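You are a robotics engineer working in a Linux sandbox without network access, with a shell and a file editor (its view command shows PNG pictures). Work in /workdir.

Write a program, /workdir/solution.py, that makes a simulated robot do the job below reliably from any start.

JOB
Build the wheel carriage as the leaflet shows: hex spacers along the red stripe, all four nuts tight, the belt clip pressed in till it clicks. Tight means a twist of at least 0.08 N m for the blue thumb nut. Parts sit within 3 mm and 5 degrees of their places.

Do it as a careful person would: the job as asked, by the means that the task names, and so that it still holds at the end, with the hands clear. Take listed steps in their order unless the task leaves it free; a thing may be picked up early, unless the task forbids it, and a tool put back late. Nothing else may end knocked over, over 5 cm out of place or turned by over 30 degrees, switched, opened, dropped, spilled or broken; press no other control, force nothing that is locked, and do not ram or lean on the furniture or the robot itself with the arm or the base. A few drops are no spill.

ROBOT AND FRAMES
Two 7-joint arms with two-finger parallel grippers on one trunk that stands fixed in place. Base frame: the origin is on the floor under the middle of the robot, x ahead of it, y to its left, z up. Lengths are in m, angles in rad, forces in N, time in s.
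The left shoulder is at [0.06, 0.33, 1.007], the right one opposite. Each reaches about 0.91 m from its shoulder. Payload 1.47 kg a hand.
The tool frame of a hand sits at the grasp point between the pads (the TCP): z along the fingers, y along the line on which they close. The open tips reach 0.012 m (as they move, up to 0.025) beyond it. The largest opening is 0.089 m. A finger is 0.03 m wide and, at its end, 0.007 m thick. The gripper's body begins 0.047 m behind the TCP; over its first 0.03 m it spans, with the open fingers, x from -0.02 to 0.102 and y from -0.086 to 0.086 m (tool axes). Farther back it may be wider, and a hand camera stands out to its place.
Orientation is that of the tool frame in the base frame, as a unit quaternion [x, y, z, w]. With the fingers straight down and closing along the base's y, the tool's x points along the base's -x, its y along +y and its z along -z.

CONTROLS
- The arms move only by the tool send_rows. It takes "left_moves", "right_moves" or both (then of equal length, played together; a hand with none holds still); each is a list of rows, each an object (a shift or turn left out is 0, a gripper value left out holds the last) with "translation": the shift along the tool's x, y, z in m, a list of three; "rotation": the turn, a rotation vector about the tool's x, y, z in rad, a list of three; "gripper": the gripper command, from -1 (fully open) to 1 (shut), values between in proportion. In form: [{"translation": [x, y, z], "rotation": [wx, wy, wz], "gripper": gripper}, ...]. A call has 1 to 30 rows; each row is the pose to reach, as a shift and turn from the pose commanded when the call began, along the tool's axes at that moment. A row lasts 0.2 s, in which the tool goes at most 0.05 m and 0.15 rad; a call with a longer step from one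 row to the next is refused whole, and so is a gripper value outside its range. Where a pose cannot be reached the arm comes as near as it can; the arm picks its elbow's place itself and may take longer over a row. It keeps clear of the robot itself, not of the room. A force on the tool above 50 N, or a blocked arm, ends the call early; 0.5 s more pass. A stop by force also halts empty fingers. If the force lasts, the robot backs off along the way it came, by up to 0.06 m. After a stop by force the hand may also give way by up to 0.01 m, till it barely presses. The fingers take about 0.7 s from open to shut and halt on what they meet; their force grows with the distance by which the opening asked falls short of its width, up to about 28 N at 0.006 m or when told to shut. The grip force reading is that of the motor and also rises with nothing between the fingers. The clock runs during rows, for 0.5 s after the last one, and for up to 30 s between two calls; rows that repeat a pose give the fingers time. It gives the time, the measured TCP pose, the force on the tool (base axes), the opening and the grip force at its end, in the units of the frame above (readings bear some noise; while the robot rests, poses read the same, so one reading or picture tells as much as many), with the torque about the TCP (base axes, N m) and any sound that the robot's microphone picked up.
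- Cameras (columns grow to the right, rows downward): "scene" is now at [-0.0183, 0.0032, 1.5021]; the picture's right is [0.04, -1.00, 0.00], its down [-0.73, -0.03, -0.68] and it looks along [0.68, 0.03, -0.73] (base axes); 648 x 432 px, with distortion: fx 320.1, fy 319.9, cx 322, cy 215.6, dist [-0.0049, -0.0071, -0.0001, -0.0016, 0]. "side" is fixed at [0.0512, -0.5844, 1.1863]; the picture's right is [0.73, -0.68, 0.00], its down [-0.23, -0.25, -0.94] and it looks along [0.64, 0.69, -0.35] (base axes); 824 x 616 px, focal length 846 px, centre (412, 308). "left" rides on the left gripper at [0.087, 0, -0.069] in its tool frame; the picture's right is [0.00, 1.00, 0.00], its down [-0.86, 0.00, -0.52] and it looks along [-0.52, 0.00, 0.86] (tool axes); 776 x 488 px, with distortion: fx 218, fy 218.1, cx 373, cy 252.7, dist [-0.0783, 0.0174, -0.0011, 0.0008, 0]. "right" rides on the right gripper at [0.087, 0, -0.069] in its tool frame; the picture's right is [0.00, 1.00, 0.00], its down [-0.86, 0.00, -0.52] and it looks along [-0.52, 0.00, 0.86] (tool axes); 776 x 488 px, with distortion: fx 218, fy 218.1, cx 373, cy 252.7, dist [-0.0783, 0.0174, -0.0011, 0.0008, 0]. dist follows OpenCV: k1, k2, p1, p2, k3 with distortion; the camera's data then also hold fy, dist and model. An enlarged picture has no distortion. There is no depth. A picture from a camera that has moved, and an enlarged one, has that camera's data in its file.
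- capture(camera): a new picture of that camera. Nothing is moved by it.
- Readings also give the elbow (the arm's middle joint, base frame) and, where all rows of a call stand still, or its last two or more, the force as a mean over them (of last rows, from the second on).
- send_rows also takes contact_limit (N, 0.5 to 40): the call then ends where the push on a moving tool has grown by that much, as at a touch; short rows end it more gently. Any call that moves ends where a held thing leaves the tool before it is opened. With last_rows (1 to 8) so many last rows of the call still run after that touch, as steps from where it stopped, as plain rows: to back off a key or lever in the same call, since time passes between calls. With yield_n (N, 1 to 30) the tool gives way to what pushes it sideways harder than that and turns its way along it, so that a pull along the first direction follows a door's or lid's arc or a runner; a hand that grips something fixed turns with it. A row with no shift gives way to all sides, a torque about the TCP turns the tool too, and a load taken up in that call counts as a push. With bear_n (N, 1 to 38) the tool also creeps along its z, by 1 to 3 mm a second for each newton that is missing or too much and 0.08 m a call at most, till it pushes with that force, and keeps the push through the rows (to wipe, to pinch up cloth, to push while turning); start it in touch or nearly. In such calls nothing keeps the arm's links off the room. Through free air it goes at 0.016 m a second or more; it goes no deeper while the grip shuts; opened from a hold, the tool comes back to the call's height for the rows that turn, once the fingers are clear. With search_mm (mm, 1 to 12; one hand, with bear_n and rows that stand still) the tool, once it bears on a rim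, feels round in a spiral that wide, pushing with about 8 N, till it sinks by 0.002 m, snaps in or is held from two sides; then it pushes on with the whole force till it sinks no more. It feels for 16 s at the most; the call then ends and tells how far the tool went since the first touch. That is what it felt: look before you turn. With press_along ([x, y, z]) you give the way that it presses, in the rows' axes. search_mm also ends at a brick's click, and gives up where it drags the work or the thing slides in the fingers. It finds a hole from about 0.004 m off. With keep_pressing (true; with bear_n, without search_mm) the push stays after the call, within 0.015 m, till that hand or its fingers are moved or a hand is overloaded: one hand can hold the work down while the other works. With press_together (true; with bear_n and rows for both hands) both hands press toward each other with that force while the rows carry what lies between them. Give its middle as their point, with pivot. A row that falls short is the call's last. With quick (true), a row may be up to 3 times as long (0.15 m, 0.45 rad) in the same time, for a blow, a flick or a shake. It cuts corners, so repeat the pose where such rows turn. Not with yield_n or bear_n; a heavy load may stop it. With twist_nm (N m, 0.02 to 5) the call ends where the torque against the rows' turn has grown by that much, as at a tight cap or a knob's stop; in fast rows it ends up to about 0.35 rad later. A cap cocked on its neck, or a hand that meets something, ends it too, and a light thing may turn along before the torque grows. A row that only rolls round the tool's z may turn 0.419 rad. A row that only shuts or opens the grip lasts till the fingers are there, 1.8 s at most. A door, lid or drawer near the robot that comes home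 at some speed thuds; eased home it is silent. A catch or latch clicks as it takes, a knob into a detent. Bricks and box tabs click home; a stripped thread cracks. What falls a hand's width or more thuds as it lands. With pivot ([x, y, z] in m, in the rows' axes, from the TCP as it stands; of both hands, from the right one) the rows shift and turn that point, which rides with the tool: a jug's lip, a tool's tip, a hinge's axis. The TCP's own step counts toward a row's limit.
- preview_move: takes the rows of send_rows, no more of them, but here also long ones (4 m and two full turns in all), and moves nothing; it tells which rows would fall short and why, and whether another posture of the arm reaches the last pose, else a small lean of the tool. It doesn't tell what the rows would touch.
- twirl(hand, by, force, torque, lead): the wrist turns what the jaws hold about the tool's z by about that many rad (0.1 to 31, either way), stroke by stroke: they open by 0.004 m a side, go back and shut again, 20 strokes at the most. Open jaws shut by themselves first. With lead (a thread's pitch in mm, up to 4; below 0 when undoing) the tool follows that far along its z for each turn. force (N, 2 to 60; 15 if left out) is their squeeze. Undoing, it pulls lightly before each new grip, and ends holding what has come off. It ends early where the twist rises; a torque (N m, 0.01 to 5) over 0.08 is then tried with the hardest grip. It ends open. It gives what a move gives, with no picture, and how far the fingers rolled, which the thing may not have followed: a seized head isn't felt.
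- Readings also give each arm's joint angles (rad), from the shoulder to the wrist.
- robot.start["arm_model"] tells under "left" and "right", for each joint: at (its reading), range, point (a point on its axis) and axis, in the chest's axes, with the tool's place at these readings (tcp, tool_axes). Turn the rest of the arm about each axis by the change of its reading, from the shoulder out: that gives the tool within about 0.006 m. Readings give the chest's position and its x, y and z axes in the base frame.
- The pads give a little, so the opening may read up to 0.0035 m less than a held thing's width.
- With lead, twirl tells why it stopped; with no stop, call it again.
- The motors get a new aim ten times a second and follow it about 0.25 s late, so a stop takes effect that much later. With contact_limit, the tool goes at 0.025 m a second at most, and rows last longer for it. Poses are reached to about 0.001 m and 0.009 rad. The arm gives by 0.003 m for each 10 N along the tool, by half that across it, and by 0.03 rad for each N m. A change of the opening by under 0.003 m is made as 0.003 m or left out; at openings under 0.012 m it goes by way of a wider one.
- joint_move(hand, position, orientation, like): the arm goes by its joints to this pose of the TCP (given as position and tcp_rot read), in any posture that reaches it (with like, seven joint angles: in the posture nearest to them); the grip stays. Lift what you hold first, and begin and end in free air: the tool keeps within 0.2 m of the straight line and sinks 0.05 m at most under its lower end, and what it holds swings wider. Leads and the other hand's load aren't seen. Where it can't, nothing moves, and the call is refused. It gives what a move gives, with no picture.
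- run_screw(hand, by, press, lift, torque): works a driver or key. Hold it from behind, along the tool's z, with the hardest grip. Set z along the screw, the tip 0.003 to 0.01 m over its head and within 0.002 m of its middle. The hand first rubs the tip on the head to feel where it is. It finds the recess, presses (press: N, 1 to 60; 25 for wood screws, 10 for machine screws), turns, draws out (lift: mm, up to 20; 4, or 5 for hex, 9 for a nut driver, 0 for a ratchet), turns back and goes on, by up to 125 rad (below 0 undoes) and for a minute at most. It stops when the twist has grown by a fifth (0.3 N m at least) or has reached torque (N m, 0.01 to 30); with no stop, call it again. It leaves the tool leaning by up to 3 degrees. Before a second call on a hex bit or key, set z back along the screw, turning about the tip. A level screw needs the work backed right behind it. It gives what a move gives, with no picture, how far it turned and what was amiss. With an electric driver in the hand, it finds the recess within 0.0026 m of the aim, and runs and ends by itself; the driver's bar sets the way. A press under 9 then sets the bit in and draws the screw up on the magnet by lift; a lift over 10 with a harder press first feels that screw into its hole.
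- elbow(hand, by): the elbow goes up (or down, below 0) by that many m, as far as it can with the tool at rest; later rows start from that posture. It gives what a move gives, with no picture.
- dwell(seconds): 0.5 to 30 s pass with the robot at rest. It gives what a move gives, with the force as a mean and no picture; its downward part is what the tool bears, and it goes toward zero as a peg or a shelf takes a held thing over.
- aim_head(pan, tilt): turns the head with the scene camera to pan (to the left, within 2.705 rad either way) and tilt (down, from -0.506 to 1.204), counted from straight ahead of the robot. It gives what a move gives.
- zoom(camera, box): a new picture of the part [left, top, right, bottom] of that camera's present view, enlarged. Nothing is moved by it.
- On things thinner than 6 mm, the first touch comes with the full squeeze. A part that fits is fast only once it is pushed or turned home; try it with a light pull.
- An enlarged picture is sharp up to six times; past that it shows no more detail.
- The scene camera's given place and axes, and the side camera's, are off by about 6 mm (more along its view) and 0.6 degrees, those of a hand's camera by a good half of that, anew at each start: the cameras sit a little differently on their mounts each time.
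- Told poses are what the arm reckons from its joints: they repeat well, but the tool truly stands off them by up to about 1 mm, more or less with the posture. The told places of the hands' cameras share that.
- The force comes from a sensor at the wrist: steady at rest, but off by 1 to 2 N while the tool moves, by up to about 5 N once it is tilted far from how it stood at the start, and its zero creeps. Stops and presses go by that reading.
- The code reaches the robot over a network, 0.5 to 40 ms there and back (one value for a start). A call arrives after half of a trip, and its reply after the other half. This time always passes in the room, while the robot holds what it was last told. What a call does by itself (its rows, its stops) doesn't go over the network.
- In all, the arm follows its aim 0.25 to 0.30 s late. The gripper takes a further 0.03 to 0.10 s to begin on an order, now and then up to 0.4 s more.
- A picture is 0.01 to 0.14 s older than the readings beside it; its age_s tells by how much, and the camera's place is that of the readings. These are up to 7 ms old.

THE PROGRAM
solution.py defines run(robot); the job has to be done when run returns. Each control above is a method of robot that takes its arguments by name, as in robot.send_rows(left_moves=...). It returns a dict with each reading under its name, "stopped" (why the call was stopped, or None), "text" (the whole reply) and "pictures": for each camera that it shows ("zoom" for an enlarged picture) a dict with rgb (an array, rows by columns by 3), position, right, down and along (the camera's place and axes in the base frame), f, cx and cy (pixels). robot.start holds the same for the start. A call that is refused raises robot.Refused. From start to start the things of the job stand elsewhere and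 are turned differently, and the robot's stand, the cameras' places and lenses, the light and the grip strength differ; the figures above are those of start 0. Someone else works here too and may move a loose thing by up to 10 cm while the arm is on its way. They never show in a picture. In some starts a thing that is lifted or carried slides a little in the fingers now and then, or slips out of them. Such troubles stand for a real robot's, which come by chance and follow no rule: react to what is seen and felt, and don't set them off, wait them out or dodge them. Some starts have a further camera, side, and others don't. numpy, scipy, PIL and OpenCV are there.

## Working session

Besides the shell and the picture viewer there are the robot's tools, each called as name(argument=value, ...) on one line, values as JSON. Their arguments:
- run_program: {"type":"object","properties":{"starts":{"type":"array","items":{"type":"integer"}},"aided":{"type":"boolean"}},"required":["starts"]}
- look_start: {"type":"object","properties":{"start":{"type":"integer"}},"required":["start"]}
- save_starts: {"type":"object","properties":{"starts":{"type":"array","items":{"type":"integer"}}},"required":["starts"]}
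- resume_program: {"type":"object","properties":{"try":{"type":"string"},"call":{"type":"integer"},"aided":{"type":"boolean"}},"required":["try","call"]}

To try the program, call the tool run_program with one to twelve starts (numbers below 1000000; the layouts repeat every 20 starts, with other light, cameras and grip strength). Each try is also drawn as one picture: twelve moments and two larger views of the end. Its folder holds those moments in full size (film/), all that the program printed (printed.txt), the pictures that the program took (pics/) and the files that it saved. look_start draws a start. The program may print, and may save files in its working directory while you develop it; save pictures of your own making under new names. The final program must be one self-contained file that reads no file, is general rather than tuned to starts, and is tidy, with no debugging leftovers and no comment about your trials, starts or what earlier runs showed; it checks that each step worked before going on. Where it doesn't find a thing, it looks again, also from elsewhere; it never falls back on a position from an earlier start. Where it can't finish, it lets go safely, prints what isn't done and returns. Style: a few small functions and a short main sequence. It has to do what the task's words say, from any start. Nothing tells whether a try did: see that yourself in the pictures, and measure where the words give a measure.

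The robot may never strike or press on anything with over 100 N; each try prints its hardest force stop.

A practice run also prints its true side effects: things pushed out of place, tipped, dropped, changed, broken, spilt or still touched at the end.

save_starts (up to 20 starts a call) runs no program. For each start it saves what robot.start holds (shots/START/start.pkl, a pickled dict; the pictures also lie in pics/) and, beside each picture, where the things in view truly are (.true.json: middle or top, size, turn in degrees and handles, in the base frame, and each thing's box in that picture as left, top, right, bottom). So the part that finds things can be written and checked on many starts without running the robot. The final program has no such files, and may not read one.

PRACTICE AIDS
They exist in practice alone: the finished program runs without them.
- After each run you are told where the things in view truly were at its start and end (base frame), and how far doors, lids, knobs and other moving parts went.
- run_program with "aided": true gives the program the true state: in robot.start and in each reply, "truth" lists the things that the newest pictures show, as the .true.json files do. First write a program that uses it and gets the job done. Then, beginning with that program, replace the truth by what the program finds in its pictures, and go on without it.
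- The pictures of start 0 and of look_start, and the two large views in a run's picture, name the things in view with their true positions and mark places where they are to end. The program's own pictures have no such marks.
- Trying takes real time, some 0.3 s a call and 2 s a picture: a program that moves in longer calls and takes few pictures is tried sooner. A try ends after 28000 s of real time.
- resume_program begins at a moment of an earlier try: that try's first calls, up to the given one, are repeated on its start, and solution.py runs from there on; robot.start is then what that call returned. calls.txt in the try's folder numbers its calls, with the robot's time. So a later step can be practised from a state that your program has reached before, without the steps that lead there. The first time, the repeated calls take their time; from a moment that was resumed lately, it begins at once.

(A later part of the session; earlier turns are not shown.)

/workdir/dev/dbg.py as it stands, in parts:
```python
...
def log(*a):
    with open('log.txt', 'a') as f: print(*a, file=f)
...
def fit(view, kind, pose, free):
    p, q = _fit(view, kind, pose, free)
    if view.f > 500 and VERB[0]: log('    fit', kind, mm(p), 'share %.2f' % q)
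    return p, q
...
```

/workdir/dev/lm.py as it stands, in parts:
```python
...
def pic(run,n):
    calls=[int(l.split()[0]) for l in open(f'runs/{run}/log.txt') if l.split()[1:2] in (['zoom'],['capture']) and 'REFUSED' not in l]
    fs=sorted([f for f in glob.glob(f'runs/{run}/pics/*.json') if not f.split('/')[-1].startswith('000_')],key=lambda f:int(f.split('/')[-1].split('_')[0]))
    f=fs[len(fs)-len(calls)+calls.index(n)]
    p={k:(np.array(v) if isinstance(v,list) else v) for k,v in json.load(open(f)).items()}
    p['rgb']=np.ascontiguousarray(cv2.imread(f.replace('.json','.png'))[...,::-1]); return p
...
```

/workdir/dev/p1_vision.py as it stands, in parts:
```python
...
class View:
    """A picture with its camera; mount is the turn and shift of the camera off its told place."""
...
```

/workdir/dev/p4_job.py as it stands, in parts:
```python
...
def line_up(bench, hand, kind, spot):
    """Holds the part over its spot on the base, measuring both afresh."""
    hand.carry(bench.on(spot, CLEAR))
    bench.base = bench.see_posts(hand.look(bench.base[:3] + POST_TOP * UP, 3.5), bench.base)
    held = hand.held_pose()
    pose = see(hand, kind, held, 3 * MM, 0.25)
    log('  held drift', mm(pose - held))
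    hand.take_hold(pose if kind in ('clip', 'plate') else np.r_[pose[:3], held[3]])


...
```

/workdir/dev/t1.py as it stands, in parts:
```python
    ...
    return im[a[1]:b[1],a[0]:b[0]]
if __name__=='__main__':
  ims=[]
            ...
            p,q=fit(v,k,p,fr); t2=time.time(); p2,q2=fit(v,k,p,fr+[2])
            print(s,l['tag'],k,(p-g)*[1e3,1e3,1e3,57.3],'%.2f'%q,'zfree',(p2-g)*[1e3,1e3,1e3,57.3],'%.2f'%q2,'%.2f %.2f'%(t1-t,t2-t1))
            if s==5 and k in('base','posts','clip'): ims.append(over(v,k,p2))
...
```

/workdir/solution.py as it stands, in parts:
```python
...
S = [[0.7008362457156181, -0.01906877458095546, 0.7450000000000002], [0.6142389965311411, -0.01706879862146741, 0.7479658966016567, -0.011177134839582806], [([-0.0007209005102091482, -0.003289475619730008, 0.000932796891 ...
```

```bash
cd /workdir; cat > dev/t7.py <<'E'
import sys; sys.path.insert(0,'dev')
from t1 import *
def held_series(run):
    out=[];S=None;kind=None
    L=open(f'runs/{run}/log.txt').read().split('\n')
    for i,l in enumerate(L):
        if l.startswith('STATE'): S=eval(l[6:])
        if l.startswith('  held drift'):
            w=L[i-1].split(); kind=w[1]; p2=np.array(eval(L[i-1][L[i-1].index('['):L[i-1].index(']')+1]))/[1e3,1e3,1e3,57.296]; n2=int(L[i-2].split()[0]); hand=L[i-2].split()[2]
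            j=i-2
            while not L[j].startswith('    fit '+kind): j-=1
            p1=np.array(eval(L[j][L[j].index('['):L[j].index(']')+1]))/[1e3,1e3,1e3,57.296]; n1=int(L[j-1].split()[0])
            m=np.array(S[2][hand=='right'][0]); out.append((kind,View(pic(run,n1),m),p1,View(pic(run,n2),m),p2,n1,n2))
    return out
def cam(v,p): return (p[:3]-v.eye)@v.axes@np.array([[0,1,0],[-.856,0,-.517],[-.517,0,.856]])*1e3
if __name__=='__main__':
  for run in sys.argv[1:]:
    for kind,v1,p1,v2,p2,n1,n2 in held_series(run):
        fr=[0,1]+[3]*(kind=='hex')
        a,qa=fit(v1,kind,p1,fr+[2]); b,qb=fit(v2,kind,p2,fr+[2])
        print(kind,n1,n2,'fixed z',cam(v2,p2)-cam(v1,p1),'free',cam(v2,b)-cam(v1,a),'dz at grip %.2f'%((a-p1)[2]*1e3),'%.2f %.2f'%(qa,qb))
E
python3 dev/t7.py 011_start1 011_start2
```

```text
hex 70 74 fixed z [ 0.35 -0.   -0.27] free [-0.17  0.01  0.22] dz at grip 1.70 0.78 0.71
hex 93 97 fixed z [-0.38  0.02  0.5 ] free [-0.25  0.01  0.32] dz at grip 1.15 0.77 0.74
round 118 122 fixed z [ 0.34 -0.04 -0.43] free [-0.06 -0.02  0.06] dz at grip 2.00 0.81 0.71
round 142 146 fixed z [-0.03  0.02  0.01] free [-0.21  0.01  0.26] dz at grip 1.72 0.78 0.71
wheel 167 171 fixed z [-0.23 -0.    0.27] free [ 0.19  0.02 -0.16] dz at grip 0.58 1.00 1.00
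wheel 190 194 fixed z [ 0.58  0.05 -0.65] free [-0.11  0.01  0.08] dz at grip 0.37 1.00 1.00
wheel 212 216 fixed z [-0.58 -0.04  0.64] free [ 0.13  0.   -0.1 ] dz at grip 0.45 1.00 1.00
wheel 233 237 fixed z [-0.15  0.03  0.14] free [ 0.02  0.04 -0.04] dz at grip 0.31 1.00 1.00
hex 256 260 fixed z [0.05 0.02 0.07] free [-0.29  0.02  0.38] dz at grip 1.32 0.78 0.69
hex 277 281 fixed z [ 0.1  0.  -0. ] free [-0.42  0.    0.48] dz at grip 1.51 0.78 0.73
round 300 304 fixed z [ 0.05 -0.05 -0.13] free [-0.55 -0.05  0.58] dz at grip 1.93 0.81 0.71
round 321 325 fixed z [ 0.1   0.06 -0.21] free [-0.78  0.07  0.78] dz at grip 2.05 0.79 0.71
hex 70 74 fixed z [ 0.37 -0.01 -0.41] free [-0.12 -0.01  0.09] dz at grip 0.68 0.79 0.68
hex 93 97 fixed z [-0.23  0.03  0.32] free [-0.35  0.03  0.37] dz at grip 0.70 0.78 0.73
round 117 121 fixed z [-0.07  0.02  0.06] free [0.02 0.01 0.04] dz at grip 1.33 0.72 0.68
round 141 145 fixed z [ 0.77  0.1  -0.73] free [-0.17  0.06  0.2 ] dz at grip 1.33 0.76 0.69
wheel 166 170 fixed z [-0.04 -0.02  0.1 ] free [ 0.07 -0.03 -0.02] dz at grip -0.11 1.00 1.00
wheel 189 193 fixed z [-0.2  -0.02  0.29] free [ 0.3  -0.02 -0.24] dz at grip -0.49 1.00 1.00
wheel 211 215 fixed z [0.04 0.02 0.01] free [ 0.28  0.02 -0.24] dz at grip -0.39 1.00 1.00
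wheel 232 236 fixed z [ 1.29 -0.04 -1.44] free [ 0.01 -0.03 -0.06] dz at grip -0.21 1.00 1.00
```

```bash
cd /workdir; ls . dev runs; cat dev/p1_vision.py
```

```text
.:
dev
pics
runs
shots
solution.py
start0

dev:
a1.py
base0.py
chk.py
dbg.py
e1.py
e2.py
e3.py
e4.py
geo0.py
geo1.py
lm.py
m.png
m2.png
m_scene.png
m_side.png
mk.sh
mont.py
mounts.pkl
p1_vision.py
p2_hands.py
p3_bench.py
p4_job.py
res.sh
summ.py
t1.py
t2.py
t3.py
t4.py
t5.py
t6.py
t7.py

runs:
002_start0
003_start0
004_start0
005_start0
005_start10
005_start5
006_start1
006_start11
006_start12
006_start2
006_start3
006_start4
006_start6
006_start7
006_start8
006_start9
007_start1
008_start1
008_start4
009_start4
009_start9
010_start1
011_start1
011_start2
012_start1
"""Builds the wheel carriage of the leaflet with two arms and their hand cameras.

Lengths are in m. A pose is [x, y, z, yaw] of the middle of a part's underside; at yaw 0 a
part's long side lies along y and the base's red stripe points away from the robot.
"""
import cv2
import numpy as np
from scipy.optimize import least_squares
from scipy.spatial.transform import Rotation

MM = 0.001
UP = np.array([0.0, 0.0, 1.0])

# The kit.
HEIGHT = dict(round=9 * MM, hex=9 * MM, wheel=11 * MM, nut=12 * MM, plate=4 * MM, clip=18.5 * MM, base=8 * MM)
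WIDTH = dict(round=12 * MM, hex=12 * MM, wheel=24 * MM, nut=16 * MM, plate=19 * MM, clip=24 * MM, base=69 * MM)
FACE = dict(round=('grey', 4.6), hex=('yellow', 4.4), wheel=('red', 5.8), nut=('blue', 5.6),
            plate=('grey', 20), clip=('yellow', 5.5))  # colour on a ring of that radius (mm)
POSTS = np.array([[20, 32, 0], [20, -32, 0], [-20, 32, 0], [-20, -32, 0]]) * MM  # stripe side first
STRIPE = np.array([32, 0, 8]) * MM  # its middle
POST_TOP = 52.5 * MM
SOCKET = 6 * MM
PLATE_STAND = 9 * MM


# ---------------------------------------------------------------- shapes

def spin(yaw):
    return Rotation.from_euler('z', yaw).as_matrix()


def place(points, pose):
    return points @ spin(pose[3]).T + pose[:3]


def line(a, b, count):
    """Edge samples from a to b (given in mm), each a short segment along the edge."""
    a, b = np.array(a) * MM, np.array(b) * MM
    middles = a + (np.arange(count)[:, None] + 0.5) / count * (b - a)
    half = (b - a) / np.linalg.norm(b - a) * 0.1 * MM
    return np.stack([middles - half, middles + half], 1)


def ring(radius, z, count, middle=0.0, arc=2 * np.pi):
    angles = middle + ((np.arange(count)[:, None] + 0.5) / count - 0.5) * arc + [-0.02, 0.02]
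    return np.stack([radius * np.cos(angles), radius * np.sin(angles), z + 0 * angles], -1) * MM


def polygon(corners, z, count):
    return np.vstack([line([*a, z], [*b, z], count) for a, b in zip(corners, np.roll(corners, -1, 0))])


def rectangle(half_x, half_y, z, count):
    return polygon(np.array([[1, 1], [-1, 1], [-1, -1], [1, -1]]) * [half_x, half_y], z, count)


def thread(post, eye):
    """The bright threaded end of a post as seen from eye."""
    bearing = np.arctan2(*(eye - post)[1::-1])
    x, y, top = -2.5 * np.sin(bearing), 2.5 * np.cos(bearing), POST_TOP / MM
    sides = [line([s * x, s * y, top - 12], [s * x, s * y, top - 2.5], 10) for s in (1, -1)]
    return np.vstack(sides + [ring(1.5, top, 20)]) + post


def outline(kind, eye):
    """The edges by which a thing is known, in its own frame."""
    top = HEIGHT.get(kind, 0) / MM
    if kind == 'round':
        edges = [ring(6.0, top, 48), ring(3.15, top, 24)]
    elif kind == 'hex':
        corners = [6.93 * np.array([np.cos(a), np.sin(a)]) for a in np.arange(6) * np.pi / 3]
        edges = [polygon(corners, top, 8), ring(2.7, top, 30)]
    elif kind == 'wheel':
        edges = [ring(8.0, top, 40), ring(6.95, top, 30), ring(4.55, top, 30)]
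    elif kind == 'nut':
        edges = [ring(8.0, top, 54), ring(3.25, top, 20)]
    elif kind == 'plate':
        edges = [rectangle(29, 44, top, 24)] + [ring(3.0, top, 12) + post for post in POSTS]
    elif kind == 'clip':
        edges = [rectangle(6.9, 12, top, 14)]
    else:
        edges = [thread(post, eye) for post in POSTS]
    return np.vstack(edges)


# ---------------------------------------------------------------- seeing

def slopes(rgb):
    """Colour gradients along the columns and the rows, evened out over light and shade."""
    tone = cv2.GaussianBlur(np.sqrt(rgb.astype(np.float32) + 8), (0, 0), 0.9)
    return cv2.Sobel(tone, -1, 1, 0) / 8, cv2.Sobel(tone, -1, 0, 1) / 8


def sample(image, pixels):
    pixels = pixels.astype(np.float32)
    return cv2.remap(image, pixels[..., 0], pixels[..., 1], cv2.INTER_CUBIC)


class View:
    """A picture with its camera; mount is the turn and shift of the camera off its told place."""

    def __init__(self, picture, mount=np.zeros(6)):
        told = Rotation.from_matrix(np.column_stack([picture[k] for k in ('right', 'down', 'along')]))
        self.picture, self.rgb = picture, picture['rgb']
        self.axes = (told * Rotation.from_rotvec(mount[:3])).as_matrix()
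        self.eye = picture['position'] + told.apply(mount[3:])
        self.f, self.centre = picture['f'], np.array([picture['cx'], picture['cy']])

    def project(self, points):
        local = (points - self.eye) @ self.axes
        flat = local[..., :2] / np.maximum(local[..., 2:], 1e-3)
        if 'dist' in self.picture:
            r2 = (flat ** 2).sum(-1, keepdims=True).clip(0, 3)
            flat = flat * (1 + self.picture['dist'][0] * r2 + self.picture['dist'][1] * r2 ** 2)
        return self.f * flat + self.centre

    def on_level(self, pixels, z):
        rays = np.concatenate([(pixels - self.centre) / self.f, np.ones_like(pixels[..., :1])], -1) @ self.axes.T
        return self.eye + rays * (z - self.eye[2]) / rays[..., 2:]

    def plan(self, corner, shape, cell):
        """The level plane through corner as seen from above; rows run along x, columns along y."""
        x, y = np.mgrid[:shape[0], :shape[1]] * cell
        return sample(self.rgb, self.project(corner + np.stack([x, y, 0 * x], -1)))

    def edges(self, kind, pose):
        return outline(kind, spin(-pose[3]) @ (self.eye - pose[:3]))


def search(view, kind, guess, span, turns=(0.0,), count=1):
    """The poses within span (in x and y) of guess at which the outline matches best."""
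    top = guess[2] + HEIGHT.get(kind, POST_TOP)
    cell = np.linalg.norm(view.eye - [*guess[:2], top]) / view.f
    traces = [view.on_level(view.project(place(view.edges(kind, pose), pose)), top)[..., :2] - guess[:2]
              for pose in guess + np.outer(turns, [0, 0, 0, 1])]
    rim, reach = int(np.abs(traces).max() / cell) + 2, np.ceil(np.ones(2) * span / cell).astype(int)
    gy, gx = slopes(view.plan(np.r_[guess[:2] - (reach + rim) * cell, top], 2 * (reach + rim) + 1, cell))
    xx, yy, xy = (gx * gx).sum(2), (gy * gy).sum(2), (gx * gy).sum(2)
    field = np.dstack([yy - xx, -2 * xy]) / (xx + yy + 0.2 ** 2)[..., None]
    scores = []
    for trace in traces:
        angle = 2 * np.arctan2(*(trace[:, 1] - trace[:, 0]).T[::-1])
        template = np.zeros((2 * rim + 1, 2 * rim + 1, 2), np.float32)
        rows, columns = np.round(trace.mean(1) / cell).astype(int).T + rim
        np.add.at(template, (rows, columns), np.c_[np.cos(angle), np.sin(angle)] / len(trace))
        scores.append(cv2.matchTemplate(field, template, cv2.TM_CCORR))
    best, turn = np.max(scores, 0), np.argmax(scores, 0)
    poses = []
    for _ in range(count):
        row, column = np.unravel_index(best.argmax(), best.shape)
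        poses.append(guess + np.r_[([row, column] - reach) * cell, 0, turns[turn[row, column]]])
        cv2.circle(best, (int(column), int(row)), int(8 * MM / cell), -1.0, -1)
    return poses


def fit(view, kind, pose, free):
    """Refines the free entries of pose on the picture's edges; also gives the share of edges met."""
    pose, (gu, gv), edges = pose.copy(), slopes(view.rgb), view.edges(kind, pose)

    def misses(values):
        pose[free], bloom = values[:-1], values[-1]
        return ((view.project(place(edges.mean(1), pose)) - targets) * normals).sum(1) - bloom * brighter

    for reach in (4.0, 2.5, 2.0):
        ends = view.project(place(edges, pose))
        normals = (ends[:, 1] - ends[:, 0])[:, ::-1] * [1, -1]
        normals /= np.linalg.norm(normals, axis=1, keepdims=True)
        steps = np.arange(-reach, reach + 0.01, 0.125)
        probes = ends.mean(1)[:, None] + steps[:, None] * normals[:, None]
        u, v, (nu, nv) = sample(gu, probes), sample(gv, probes), normals.T[..., None, None]
        across, along = u * nu + v * nv, u * nv - v * nu
        peak = np.arange(len(edges)), np.linalg.norm(across, axis=2).argmax(1)
        strength = np.linalg.norm(across[peak], axis=1)
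        good = (strength > np.maximum(0.12, 2 * np.linalg.norm(along[peak], axis=1))) & (abs(steps[peak[1]]) < reach)
        targets, brighter = probes[peak], np.tanh(2 * across[peak].mean(1))
        if good.sum() < 12:
            return pose, 0.0
        result = least_squares(lambda values: np.r_[misses(values)[good], 0.5 * values[-1]], np.r_[pose[free], 0],
                               loss='cauchy', f_scale=0.4, x_scale=np.r_[np.array([MM, MM, MM, 0.02])[free], 5])
        met = good & (abs(misses(result.x)) < 1.0)
    return pose, met.mean()


def colour(view, points):
    """The name of the colour that the picture mostly has at these points."""
    r, g, b = np.median(sample(view.rgb, view.project(points)).reshape(-1, 3), 0) + 1
    if b > 1.35 * r and b > 1.1 * g:
        return 'blue'
    if g > 1.15 * r:
        return 'green'
    if b < 0.85 * g:
        return 'yellow'
    return 'red' if r > 1.3 * g else 'grey'


def turns_of(kind):
    """The yaws at which an outline looks different."""
    limit, step = dict(hex=(30, 10), clip=(90, 10), plate=(90, 4)).get(kind, (0, 1))
    return np.radians(np.arange(-limit, limit + 1, step))


def confirm(view, kind, pose, least=0.5):
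    """The refined pose, if edges and colour there are those of such a part; else None."""
    free = [0, 1] if len(turns_of(kind)) == 1 else [0, 1, 3]
    pose, share = fit(view, kind, pose, free)
    name, radius = FACE[kind]
    if share >= least and colour(view, place(ring(radius, HEIGHT[kind] / MM, 24), pose)) == name:
        return pose


def locate(view, kind, guess, span, least=0.5):
    """The pose of the part of that kind within span of guess, or None."""
    return confirm(view, kind, search(view, kind, guess, span, turns_of(kind))[0], least)


def find_stripe(view, middle, span):
    """The base's pose by its red stripe, or None."""
    corner = np.r_[middle[:2] - span, middle[2] + STRIPE[2]]
    r, g, b = np.moveaxis(view.plan(corner, (2 * span / MM).astype(int), MM).astype(np.float32), -1, 0)
    red = (r > 1.6 * g + 10) & (b > 0.75 * g)
    count, labels = cv2.connectedComponents(cv2.dilate(red.astype(np.uint8), np.ones((13, 13))))
    for label in range(1, count):
        centre, size, angle = cv2.minAreaRect(np.argwhere(red & (labels == label)))
        if 70 < max(size) < 105 and min(size) < 9:
            for yaw in np.radians(angle + 90 * (size[0] > size[1]) + np.array([0, -180])):
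                pose = np.r_[corner + np.r_[centre, 0] * MM - spin(yaw) @ STRIPE, np.angle(np.exp(1j * yaw))]
                if colour(view, place(ring(12, 8, 24), pose)) == 'grey':
                    return pose


def is_green(rgb):
    r, g, b = np.moveaxis(rgb.astype(np.float32), -1, 0)
    return (g > 1.2 * r + 2) & (g > 1.05 * b + 2)


def find_mat(views):
    """The corners of the mat, at the height where the views agree on it best; None if it isn't seen."""
    cell, best = 5 * MM, (0.3, None)
    for z in np.arange(0.55, 0.95, 0.003):
        corner = np.array([0.2, -0.7, z])
        votes = sum(is_green(view.plan(corner, (190, 280), cell)).astype(np.uint8) for view in views)
        count, labels, stats, _ = cv2.connectedComponentsWithStats(np.minimum(votes, 1))
        shared = np.bincount(labels[votes > 1], minlength=count + 1)
        mat = shared.argmax()
        agreement = (votes[labels == mat] - 1.0).mean() if shared[mat] * cell ** 2 > 0.02 else 0
        if agreement > best[0]:
            box = cv2.boxPoints(cv2.minAreaRect(np.argwhere((labels == mat) & (votes > 1))))
            best = agreement, corner + np.c_[box * cell, np.zeros(4)]
    return best[1]
```

```bash
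cd /workdir; cat dev/p2_hands.py dev/p3_bench.py
```

```text
# ---------------------------------------------------------------- hands

TIP = 25 * MM  # how far the fingertips reach beyond the TCP at small openings
FULL_OPENING = 88.8 * MM
WRIST = 0.247  # from the TCP back to the wrist joint
REACH = 0.715  # from the shoulder out to the wrist
ELBOW_UP = [-0.2, 0.4, 0.4, 1.8, -0.15, 1.1, -2.8]
CLEAR = 75 * MM  # height over the mat at which fingertips and loads pass over the work


class Stuck(Exception):
    """A step that could not be done."""


def attitude(yaw, tilt=0.0):
    """Tool axes with the fingers down and leaning outward by tilt; they close along the turned y."""
    return Rotation.from_euler('ZY', [yaw, -tilt]).as_matrix() @ np.diag([-1.0, 1.0, -1.0])


def heading(axes):
    return np.arctan2(-axes[0, 1], axes[1, 1])


def command(opening):
    return float(np.clip(1 - 2 * opening / FULL_OPENING, -1, 1))


class Hand:
    """One arm with its gripper and camera; both hands share the latest readings."""

    def __init__(self, robot, name, readings):
        self.robot, self.name, self.readings = robot, name, readings
        self.side = 1 if name == 'left' else -1
        self.shoulder = np.array(readings['chest position']) + [0.06, 0.33 * self.side, 0]
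        self.mount, self.floor, self.hold = np.zeros(6), None, None
        self.lens, self.lens_at = View(robot.start['pictures'][name]), (self.position, self.axes)

    position = property(lambda self: np.array(self.readings[self.name + '_position']))
    axes = property(lambda self: Rotation.from_quat(self.readings[self.name + '_tcp_rot']).as_matrix())
    force = property(lambda self: np.array(self.readings[self.name + '_contact_force']))
    torque = property(lambda self: np.array(self.readings[self.name + '_torque']))
    width = property(lambda self: self.readings[self.name + '_width'])

    def call(self, control, **arguments):
        reply = getattr(self.robot, control)(**arguments)
        self.readings.update(reply)
        return reply

    def send(self, rows, **options):
        return self.call('send_rows', **{self.name + '_moves': rows}, **options)

    def move(self, position, axes=None, opening=None, step=0.025, **options):
        """Goes in a straight line; gives why it was stopped, or None."""
        axes = self.axes if axes is None else axes
        while True:
            shift = self.axes.T @ (position - self.position)
            turn = Rotation.from_matrix(self.axes.T @ axes).as_rotvec()
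            count = int(max(np.linalg.norm(shift) / step, np.linalg.norm(turn) / 0.12)) + 1
            grip = {} if opening is None else dict(gripper=command(opening))
            rows = [dict(translation=(shift * i / count).tolist(), rotation=(turn * i / count).tolist(), **grip)
                    for i in range(1, min(count, 29) + 1)]
            before = self.position, self.axes
            stopped = self.send(rows + rows[-1:], **options)['stopped']
            if stopped or count <= 29 or np.allclose(before[0], self.position, atol=MM):
                return stopped

    def raise_elbow(self, position, axes):
        """Goes to a pose in free air in the posture that keeps the elbow up, away from the room."""
        self.call('joint_move', hand=self.name, position=position.tolist(),
                  orientation=Rotation.from_matrix(axes).as_quat().tolist(), like=ELBOW_UP)

    def grip(self, opening):
        self.send([dict(gripper=command(opening))])

    def look(self, point, zoom):
        """An enlarged picture around point."""
        (position, axes), size = self.lens_at, np.array(self.lens.rgb.shape[1::-1])
        middle = self.lens.project(position + axes @ self.axes.T @ (point - self.position))
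        corner = np.clip(middle - size / zoom / 2, 0, size - size / zoom)
        reply = self.robot.zoom(camera=self.name, box=[*corner.tolist(), *(corner + size / zoom).tolist()])
        return View(reply['pictures']['zoom'], self.mount)

    def approach(self, point, yaw, period=None):
        """The most upright axes, turned to yaw as far as the wrist lets, with which the tips reach over point."""
        limit = np.arctan2(*(point - self.shoulder)[1::-1]) + 0.1 * self.side
        short = max(self.side * (limit - yaw), 0)
        yaw += self.side * (period * np.ceil(short / period) if period and short > 0.05 else short)
        for tilt in np.arange(0, 0.9, 0.02):
            wrist = point + CLEAR * UP - (WRIST + TIP) * attitude(yaw, tilt)[:, 2]
            if np.linalg.norm(wrist - self.shoulder) < REACH:
                return attitude(yaw, tilt)
        raise Stuck('a part is out of reach')

    def take_hold(self, pose):
        """Notes that a part at pose now rides with the tool."""
        self.hold = self.axes.T @ (pose[:3] - self.position), self.axes.T @ spin(pose[3])

    def held_pose(self):
        offset, turn = self.hold
        return np.r_[self.position + self.axes @ offset, heading(self.axes @ turn)]

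    def carry(self, pose, **options):
        """Brings the held part to pose."""
        offset, turn = self.hold
        axes = spin(pose[3]) @ turn.T
        return self.move(pose[:3] - axes @ offset, axes, **options)


# ---------------------------------------------------------------- the bench

def calibrate(hand, marks):
    """Finds how the camera sits on the hand, and the mat's height, by viewing the same parts from several sides."""
    kinds, poses = [kind for kind, _ in marks], np.array([pose for _, pose in marks])
    middle, tops, sightings = np.median(poses[:, :3], 0), np.array([HEIGHT[kind] for kind in kinds]), []
    first = np.r_[hand.mount, middle[2], poses[:, :2].ravel()]
    doubt = np.r_[[0.01] * 3, [5 * MM] * 3, 10 * MM, [20 * MM] * (2 * len(poses))]

    def misses(values):
        spots = values[7:].reshape(-1, 2)
        seen = [View(picture, values[:6]).on_level(pixels, values[6] + tops[which, None])[:, :2] - spots[which]
                for picture, which, pixels in sightings]
        return np.r_[np.concatenate(seen).ravel() / (0.2 * MM), (values - first) / doubt]

    values = first
    for yaw, tilt, height in ((0.1, 0, 0.18), (0.1, 0, 0.08), (0.8, 0, 0.1), (1.6, 0, 0.1), (1.6, 0.35, 0.1),
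                              (0.1, 0.4, 0.08), (0.1, -0.2, 0.12)):
        hand.move(middle + height * UP, attitude(hand.side * yaw, tilt))
        view = hand.look(middle, 1.4 + 9 * height)
        found = [locate(view, kind, pose, 15 * MM, 0.4) for kind, pose in zip(kinds, poses)]
        which = [i for i, pose in enumerate(found) if pose is not None]
        if which:
            sightings.append((view.picture, which, view.project(np.array([found[i][:3] + tops[i] * UP for i in which]))))
            values = least_squares(misses, values, loss='soft_l1', x_scale=doubt).x
            hand.mount, poses[:, 2], poses[:, :2] = values[:6], values[6], values[7:].reshape(-1, 2)
    hand.floor = values[6]
    return len(sightings) >= 5 and np.median(abs(misses(values))) < 2


class Bench:
    """The two hands and what they know about the mat and the base."""

    def __init__(self, robot):
        readings = dict(robot.start)
        self.left, self.right = self.hands = [Hand(robot, name, readings) for name in ('left', 'right')]
        self.mat = self.base = self.active = None

    def use(self, hand):
        """Makes room for hand."""
        if self.active not in (None, hand):
            self.park(self.active)
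        self.active = hand
        return hand

    def rise(self, hand):
        short = hand.floor + CLEAR + TIP - hand.position[2]
        if short > 2 * MM:
            hand.move(hand.position + short * UP, step=0.012)

    def unfold(self, hand):
        """From wherever the hand starts: inward first, then forward, so that the arm sweeps no wall."""
        for x in (hand.position[0], hand.shoulder[0] + 0.36):
            hand.move(np.array([x, 0.22 * hand.side, self.mat[2] + 0.27]), opening=FULL_OPENING)
        hand.raise_elbow(self.mat + [-0.14, 0.25 * hand.side, 0.22], attitude(0.1 * hand.side))

    def hover(self, hand, offset, axes):
        self.rise(hand)
        position = self.mat + np.array(offset) * [1, hand.side, 1]
        hand.move(position, axes, FULL_OPENING)
        if abs(hand.readings[hand.name + '_joint angles'][2] - ELBOW_UP[2]) > 0.3:
            hand.raise_elbow(position, axes)

    def park(self, hand):
        self.hover(hand, [-0.14, 0.25, 0.22], attitude(0.1 * hand.side))

    def overview(self, hand):
        self.hover(self.use(hand), [-0.06, 0.16, 0.22], attitude(0.0, 0.26))
        return hand.look(self.mat + [0, 0.12 * hand.side, 0], 2)

    def survey(self, hand, kind):
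        """The parts of that kind on the hand's side of the mat."""
        middle = np.r_[self.mat[:2] + [0, 0.12 * hand.side], hand.floor + PLATE_STAND * (kind == 'plate'), 0]
        view, poses = self.overview(hand), []
        for guess in search(view, kind, middle, np.array([0.16, 0.2]), turns_of(kind), 16):
            pose = confirm(view, kind, guess, 0.4)
            if pose is not None and all(np.linalg.norm(pose[:2] - other[:2]) > WIDTH[kind] for other in poses):
                poses.append(pose)
        return poses

    def see_posts(self, view, guess, span=6 * MM):
        """The base's pose by its posts, or None."""
        pose = search(view, 'posts', guess, span, np.radians([-4, -2, 0, 2, 4]))[0]
        pose, share = fit(view, 'posts', pose, [0, 1, 2, 3])
        if share > 0.35 and abs(pose[2] - guess[2]) < 3 * MM:
            return pose

    def on(self, spot, height):
        """The pose at that spot of the base, that high over the mat."""
        return np.r_[place(spot + height * UP, self.base), self.base[3]]

    def on_base(self, pose):
        return (abs(spin(-self.base[3]) @ (pose[:3] - self.base[:3]))[:2] < [0.04, 0.054]).all()
```

```bash
cd /workdir; cat dev/p4_job.py dev/dbg.py dev/e2.py dev/e4.py dev/mk.sh dev/res.sh dev/lm.py
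```

```text
# ---------------------------------------------------------------- taking parts

def crowding(view, kind, pose, yaw):
    """The share of the fingers' footprints beside a part that is not bare mat."""
    x, y = np.mgrid[-17:18:2, 3:21:2].reshape(2, -1) * MM
    y = np.r_[y + WIDTH[kind] / 2, -y - WIDTH[kind] / 2]
    pixels = view.project(place(np.c_[np.r_[x, x], y, 0 * y], np.r_[pose[:3], yaw]))
    body = np.vstack([ring(WIDTH[kind] / MM / 2 + 2, z, 16)[:, 0] for z in (0, HEIGHT[kind] / MM)])
    hull = cv2.convexHull(view.project(place(body, pose)).astype(np.float32))
    beside = [cv2.pointPolygonTest(hull, pixel.tolist(), False) < 0 for pixel in pixels]
    return np.mean(beside & ~is_green(sample(cv2.blur(view.rgb, (5, 5)), pixels[None])[0]))


def grip_axes(hand, kind, pose, view=None):
    """Tool axes for gripping a part; with a view, turned so that the fingers have room beside it."""
    period = dict(hex=np.pi / 3, clip=np.pi, plate=np.pi).get(kind)
    axes = hand.approach(pose[:3], pose[3], period)
    if view is None or kind in ('clip', 'plate'):
        return axes
    turns = np.arange(0, np.pi, period or np.pi / 12)
    costs = [crowding(view, kind, pose, heading(axes) + hand.side * turn) + 0.02 * turn for turn in turns]
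    return hand.approach(pose[:3], heading(axes) + hand.side * turns[np.argmin(costs)])


def grip_point(kind, pose, axes):
    """Where the TCP goes so that the pads' lower ends meet the part."""
    lean = -axes[2, 0]
    low = dict(plate=HEIGHT['plate'] + 0.7 * MM, clip=8 * MM).get(kind, 1.2 * MM)
    return pose[:3] + low * UP - min(40 * MM * lean, 8 * MM) * axes[:, 0] * [1, 1, 0] + 13 * MM * lean * UP - TIP * axes[:, 2]


def see(hand, kind, pose, span, least=0.5):
    return locate(hand.look(pose[:3] + HEIGHT[kind] * UP, 6), kind, pose, span, least)


def take(bench, hand, kind, pose):
    """Picks up the part at pose; False if it isn't there any more."""
    axes = grip_axes(hand, kind, pose)
    over = lambda: grip_point(kind, pose, axes) * [1, 1, 0] + (hand.floor + CLEAR + TIP) * UP
    hand.move(over(), axes, WIDTH[kind] + 10 * MM)
    pose = see(hand, kind, pose, 10 * MM)
    if pose is None:
        return False
    axes = grip_axes(hand, kind, pose, hand.look(pose[:3], 4))
    hand.move(over(), axes)
    point = grip_point(kind, pose, axes)
    hand.move(point + 60 * MM * UP, axes)
    hand.move(point, axes, step=4 * MM, contact_limit=3)
    if np.linalg.norm(hand.position - point) > 2.5 * MM or see(hand, kind, pose, 3 * MM, 0.25) is None:
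        return False
    hand.grip(0)
    pose = see(hand, kind, pose, 4 * MM, 0.25)
    if pose is None or abs(hand.width - WIDTH[kind]) > 2.5 * MM:
        hand.grip(WIDTH[kind] + 10 * MM)
        return False
    hand.take_hold(pose if kind in ('clip', 'plate') else np.r_[pose[:3], heading(axes)])
    return True


def fetch(bench, kind):
    """Finds a loose part of that kind and lifts it; gives the hand that holds it."""
    hands = bench.hands if kind in ('round', 'hex', 'plate') else bench.hands[::-1]
    for _ in range(3):
        for hand in hands:
            poses = [pose for pose in bench.survey(hand, kind) if not bench.on_base(pose)]
            poses = [pose for pose in poses if see(hand, kind, pose, 4 * MM) is not None]
            if poses:
                taken = take(bench, hand, kind, min(poses, key=lambda pose: np.linalg.norm(pose[:2] - bench.base[:2])))
                bench.rise(hand)
                if taken:
                    return hand
                break
    raise Stuck(f'no {kind} could be picked up')


# ---------------------------------------------------------------- fitting parts

def fetch_base(bench):
    """Sets the base down on the near side of the mat, where both hands reach it upright."""
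    hand = bench.left
    guess = find_stripe(bench.overview(hand), np.r_[bench.mat[:2], hand.floor], np.array([0.16, 0.3]))
    grip = place(np.array([-20, 0, 30]) * MM, guess)
    axes = hand.approach(grip, guess[3])
    hand.move(grip + (CLEAR - 20 * MM) * UP - TIP * axes[:, 2], axes)
    base = bench.see_posts(hand.look(guess[:3] + POST_TOP * UP, 4), guess, 10 * MM)
    axes = hand.approach(grip, base[3])
    grip = place(np.array([-20, 0, 30]) * MM, base) - TIP * axes[:, 2]
    hand.move(grip + 30 * MM * UP, axes)
    hand.move(grip, axes, step=5 * MM, contact_limit=3)
    hand.grip(0)
    hand.take_hold(base)
    goal = np.r_[bench.mat[:2] + spin(base[3])[:2, :2] @ [-0.085, 0], base[2:]]
    hand.carry(base + [0, 0, 4 * MM, 0])
    hand.carry(goal + [0, 0, 4 * MM, 0], step=12 * MM)
    hand.carry(goal - [0, 0, MM, 0], step=MM, contact_limit=3)
    bench.base = hand.held_pose()
    hand.grip(FULL_OPENING)
    bench.rise(hand)


def line_up(bench, hand, kind, spot):
    """Holds the part over its spot on the base, measuring both afresh."""
    hand.carry(bench.on(spot, CLEAR))
    bench.base = bench.see_posts(hand.look(bench.base[:3] + POST_TOP * UP, 3.5), bench.base)
    held = hand.held_pose()
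    pose = see(hand, kind, held, 3 * MM, 0.25)
    log('  held drift', mm(pose - held))
    hand.take_hold(pose if kind in ('clip', 'plate') else np.r_[pose[:3], held[3]])


def slide_on(bench, kind, spot, seat):
    hand = fetch(bench, kind)
    line_up(bench, hand, kind, spot)
    hand.carry(bench.on(spot, POST_TOP + 3 * MM))
    log('  aim error', mm(hand.held_pose() - bench.on(spot, POST_TOP + 3 * MM)))
    stopped = hand.carry(bench.on(spot, seat), step=3 * MM, contact_limit=4)
    log('  RESULT', kind, mm(spot), stopped, mm(hand.held_pose() - bench.on(spot, seat)))
    if hand.held_pose()[2] - bench.base[2] > seat + 4 * MM:
        raise Stuck('x')
    hand.grip(WIDTH[kind] + 8 * MM)
    bench.rise(hand)
    log('  SEATED', see(hand, kind, bench.on(spot, seat), 2 * MM, 0.25))


# ---- dev only
import time as _time, traceback as _tb
np.set_printoptions(precision=4, suppress=True, linewidth=220)
_LOG = []
def log(*a):
    with open('log.txt', 'a') as f: print(*a, file=f)
def mm(p): return np.round(np.array(p) * ([1e3] * 3 + [57.296])[:len(p)], 2).tolist()
class Spy:
    def __init__(s, robot, n=0):
        s.robot, s.n, s.start, s.Refused = robot, n, robot.start, robot.Refused
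        s.truth = robot.start.get('truth')
    def __getattr__(s, name):
        def call(**k):
            s.n += 1
            try: r = getattr(s.robot, name)(**k)
            except Exception as e:
                log(s.n, name, 'REFUSED', e); raise
            if r.get('truth'): s.truth = r['truth']
            h = k.get('hand') or k.get('camera') or ('left' if 'left_moves' in k else 'right')
            o = {a: b for a, b in k.items() if not a.endswith('_moves') and a not in ('hand', 'box', 'camera')}
            if h + '_position' in r:
                rows = k.get(h + '_moves', [])
                e = Rotation.from_matrix(Rotation.from_quat(r[h + '_tcp_rot']).as_matrix() @ np.diag([-1., 1, -1])).as_euler('ZYX', degrees=True)
                extra = {a: b for a, b in r.items() if a not in s.start and a not in ('truth', 'left_moves') and 'mean' not in a and 'allow' not in a}
                log(s.n, name, h, len(rows), o or '', 'p', mm(r[h + '_position']), 'e', np.round(e, 1).tolist(), 'F', r[h + '_contact_force'], 'T', r[h + '_torque'], 'w %.1f' % (1e3 * r[h + '_width']), r[h + '_grip_force'], 'el', np.round(r[h + '_elbow'], 2).tolist(), 't', r['time_s'], r['stopped'] or '', extra or '')
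            else: log(s.n, name, h, o or '')
            s.last = r
            return r
        return call
_fit = fit
VERB = [False]
def fit(view, kind, pose, free):
    p, q = _fit(view, kind, pose, free)
    if view.f > 500 and VERB[0]: log('    fit', kind, mm(p), 'share %.2f' % q)
    return p, q
def state(b): log('STATE', repr([b.mat.tolist(), b.base.tolist(), [(h.mount.tolist(), float(h.floor), h.hold and [x.tolist() for x in h.hold]) for h in b.hands]]))
def restore(robot, S):
    robot = Spy(robot)
    pics = {}
    for n in ('left', 'right'):
        pics[n] = robot.capture(camera=n)['pictures'][n]
    robot.start = dict(robot.start); robot.start.update(robot.dwell(seconds=0.5)); robot.start['pictures'] = pics
    b = Bench(robot); b.mat, b.base = np.array(S[0]), np.array(S[1])
    for h, (m, f, hold) in zip(b.hands, S[2]): h.mount, h.floor, h.hold = np.array(m), f, hold and tuple(map(np.array, hold))
    b.active = min(b.hands, key=lambda h: abs(h.position[1]))
    VERB[0] = True
    return robot, b
def run(robot):
    robot = Spy(robot)
    try:
        b = Bench(robot)
        mat = find_mat([View(robot.start['pictures'][k]) for k in ('scene', 'left', 'right')])
        b.mat = mat.mean(0)
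        for h in b.hands: h.floor = b.mat[2]
        for h in b.hands: b.unfold(h)
        for h, kinds in ((b.right, ('wheel', 'nut')), (b.left, ('round', 'hex'))):
            marks = [(k, p) for k in kinds for p in b.survey(h, k)]
            ok = calibrate(h, marks)
            log('CAL', h.name, len(marks), ok, repr(h.mount), h.floor)
        VERB[0] = True
        fetch_base(b)
        for kind, posts, seat in (('hex', (0, 1), 8), ('round', (2, 3), 8), ('wheel', (0, 1, 2, 3), 17), ('hex', (0, 1), 28), ('round', (2, 3), 28)):
            for post in posts:
                log('==', kind, post); state(b)
                slide_on(b, kind, POSTS[post], seat * MM)
        log('== plate'); state(b)
        slide_on(b, 'plate', np.zeros(3), 37 * MM)
        state(b)
    except Exception:
        log(_tb.format_exc()); print(_tb.format_exc()[-600:])
def run(robot):
    robot, b = restore(robot, S)
    VERB[0] = False
    h = b.use(b.right)
    nut = b.survey(h, 'nut')[0]
    h.move(nut[:3] + 0.08 * UP, attitude(0))
    def note(tag):
        v = h.look(nut[:3] + 0.012 * UP, 6)
        p = locate(v, 'nut', nut, 5 * MM)
        log('NOTE', tag, 'read', mm(h.position - nut[:3]), 'cam', mm(v.picture['position'] - nut[:3] + [0.087, 0, -0.069]), 'nut', mm(p[:2] - nut[:2]))
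    note('start')
    for i in range(8):
        d = 0.02 if i % 2 == 0 else -0.02
        h.send([dict(translation=[0, 0, d * k]) for k in (0.5, 1, 1)]); note('z %g' % d)
        if i < 4: h.call('dwell', seconds=1.0); note('dwell')
    for d in (0.3, 0.3, 0.3, -0.3, -0.3, -0.3, 0.8, -0.8, 0, 0):
        h.send([dict(translation=[0, d * MM, 0])] * 2); note('y %g' % d)
    for i in range(6):
        d = 0.01 if i % 2 == 0 else -0.01
        h.send([dict(translation=[0, 0, d * k / 5]) for k in (1, 2, 3, 4, 5, 5, 5, 5)]); note('slow z %g' % d)
cd /workdir; cat dev/p1_vision.py dev/p2_hands.py dev/p3_bench.py $(ls dev/p4_job.py 2>/dev/null) dev/dbg.py dev/$1.py > solution.py; python3 -m py_compile solution.py; rm -rf __pycache__
# usage: res.sh exp run call  -> builds solution.py with S = last STATE logged at or before call
cd /workdir; sh dev/mk.sh $1; python3 - <<P >> solution.py
S=None
for l in open('runs/$2/log.txt'):
    w=l.split()
    if w and w[0].isdigit() and int(w[0])>$3: break
    if l.startswith('STATE'): S=l[6:]
print('\nS =',S)
P
import sys,pickle,cv2,numpy as np
def grid(ims,cols):
    h=max(i.shape[0] for i in ims); w=max(i.shape[1] for i in ims)
    rows=(len(ims)+cols-1)//cols
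    out=np.zeros((rows*h,cols*w,3),np.uint8)
    for k,i in enumerate(ims):
        r,c=divmod(k,cols); out[r*h:r*h+i.shape[0],c*w:c*w+i.shape[1]]=i
    return out
def put(ims,cols,name='dev/m.png'): cv2.imwrite(name,grid(ims,cols)[...,::-1])
def load(run): return pickle.load(open(f'runs/{run}/log.pkl','rb'))
import json,glob
def pic(run,n):
    calls=[int(l.split()[0]) for l in open(f'runs/{run}/log.txt') if l.split()[1:2] in (['zoom'],['capture']) and 'REFUSED' not in l]
    fs=sorted([f for f in glob.glob(f'runs/{run}/pics/*.json') if not f.split('/')[-1].startswith('000_')],key=lambda f:int(f.split('/')[-1].split('_')[0]))
    f=fs[len(fs)-len(calls)+calls.index(n)]
    p={k:(np.array(v) if isinstance(v,list) else v) for k,v in json.load(open(f)).items()}
    p['rgb']=np.ascontiguousarray(cv2.imread(f.replace('.json','.png'))[...,::-1]); return p
def show(run,ns,cols=2,scale=1.0):
    ims=[]
    for n in ns:
        im=cv2.resize(pic(run,n)['rgb'],None,fx=scale,fy=scale,interpolation=cv2.INTER_AREA); cv2.putText(im,str(n),(5,20),0,0.6,(255,255,0),2); ims.append(im)
    put(ims,cols)
if __name__=='__main__': show(sys.argv[1],list(map(int,sys.argv[4:])),int(sys.argv[2]),float(sys.argv[3]))
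```

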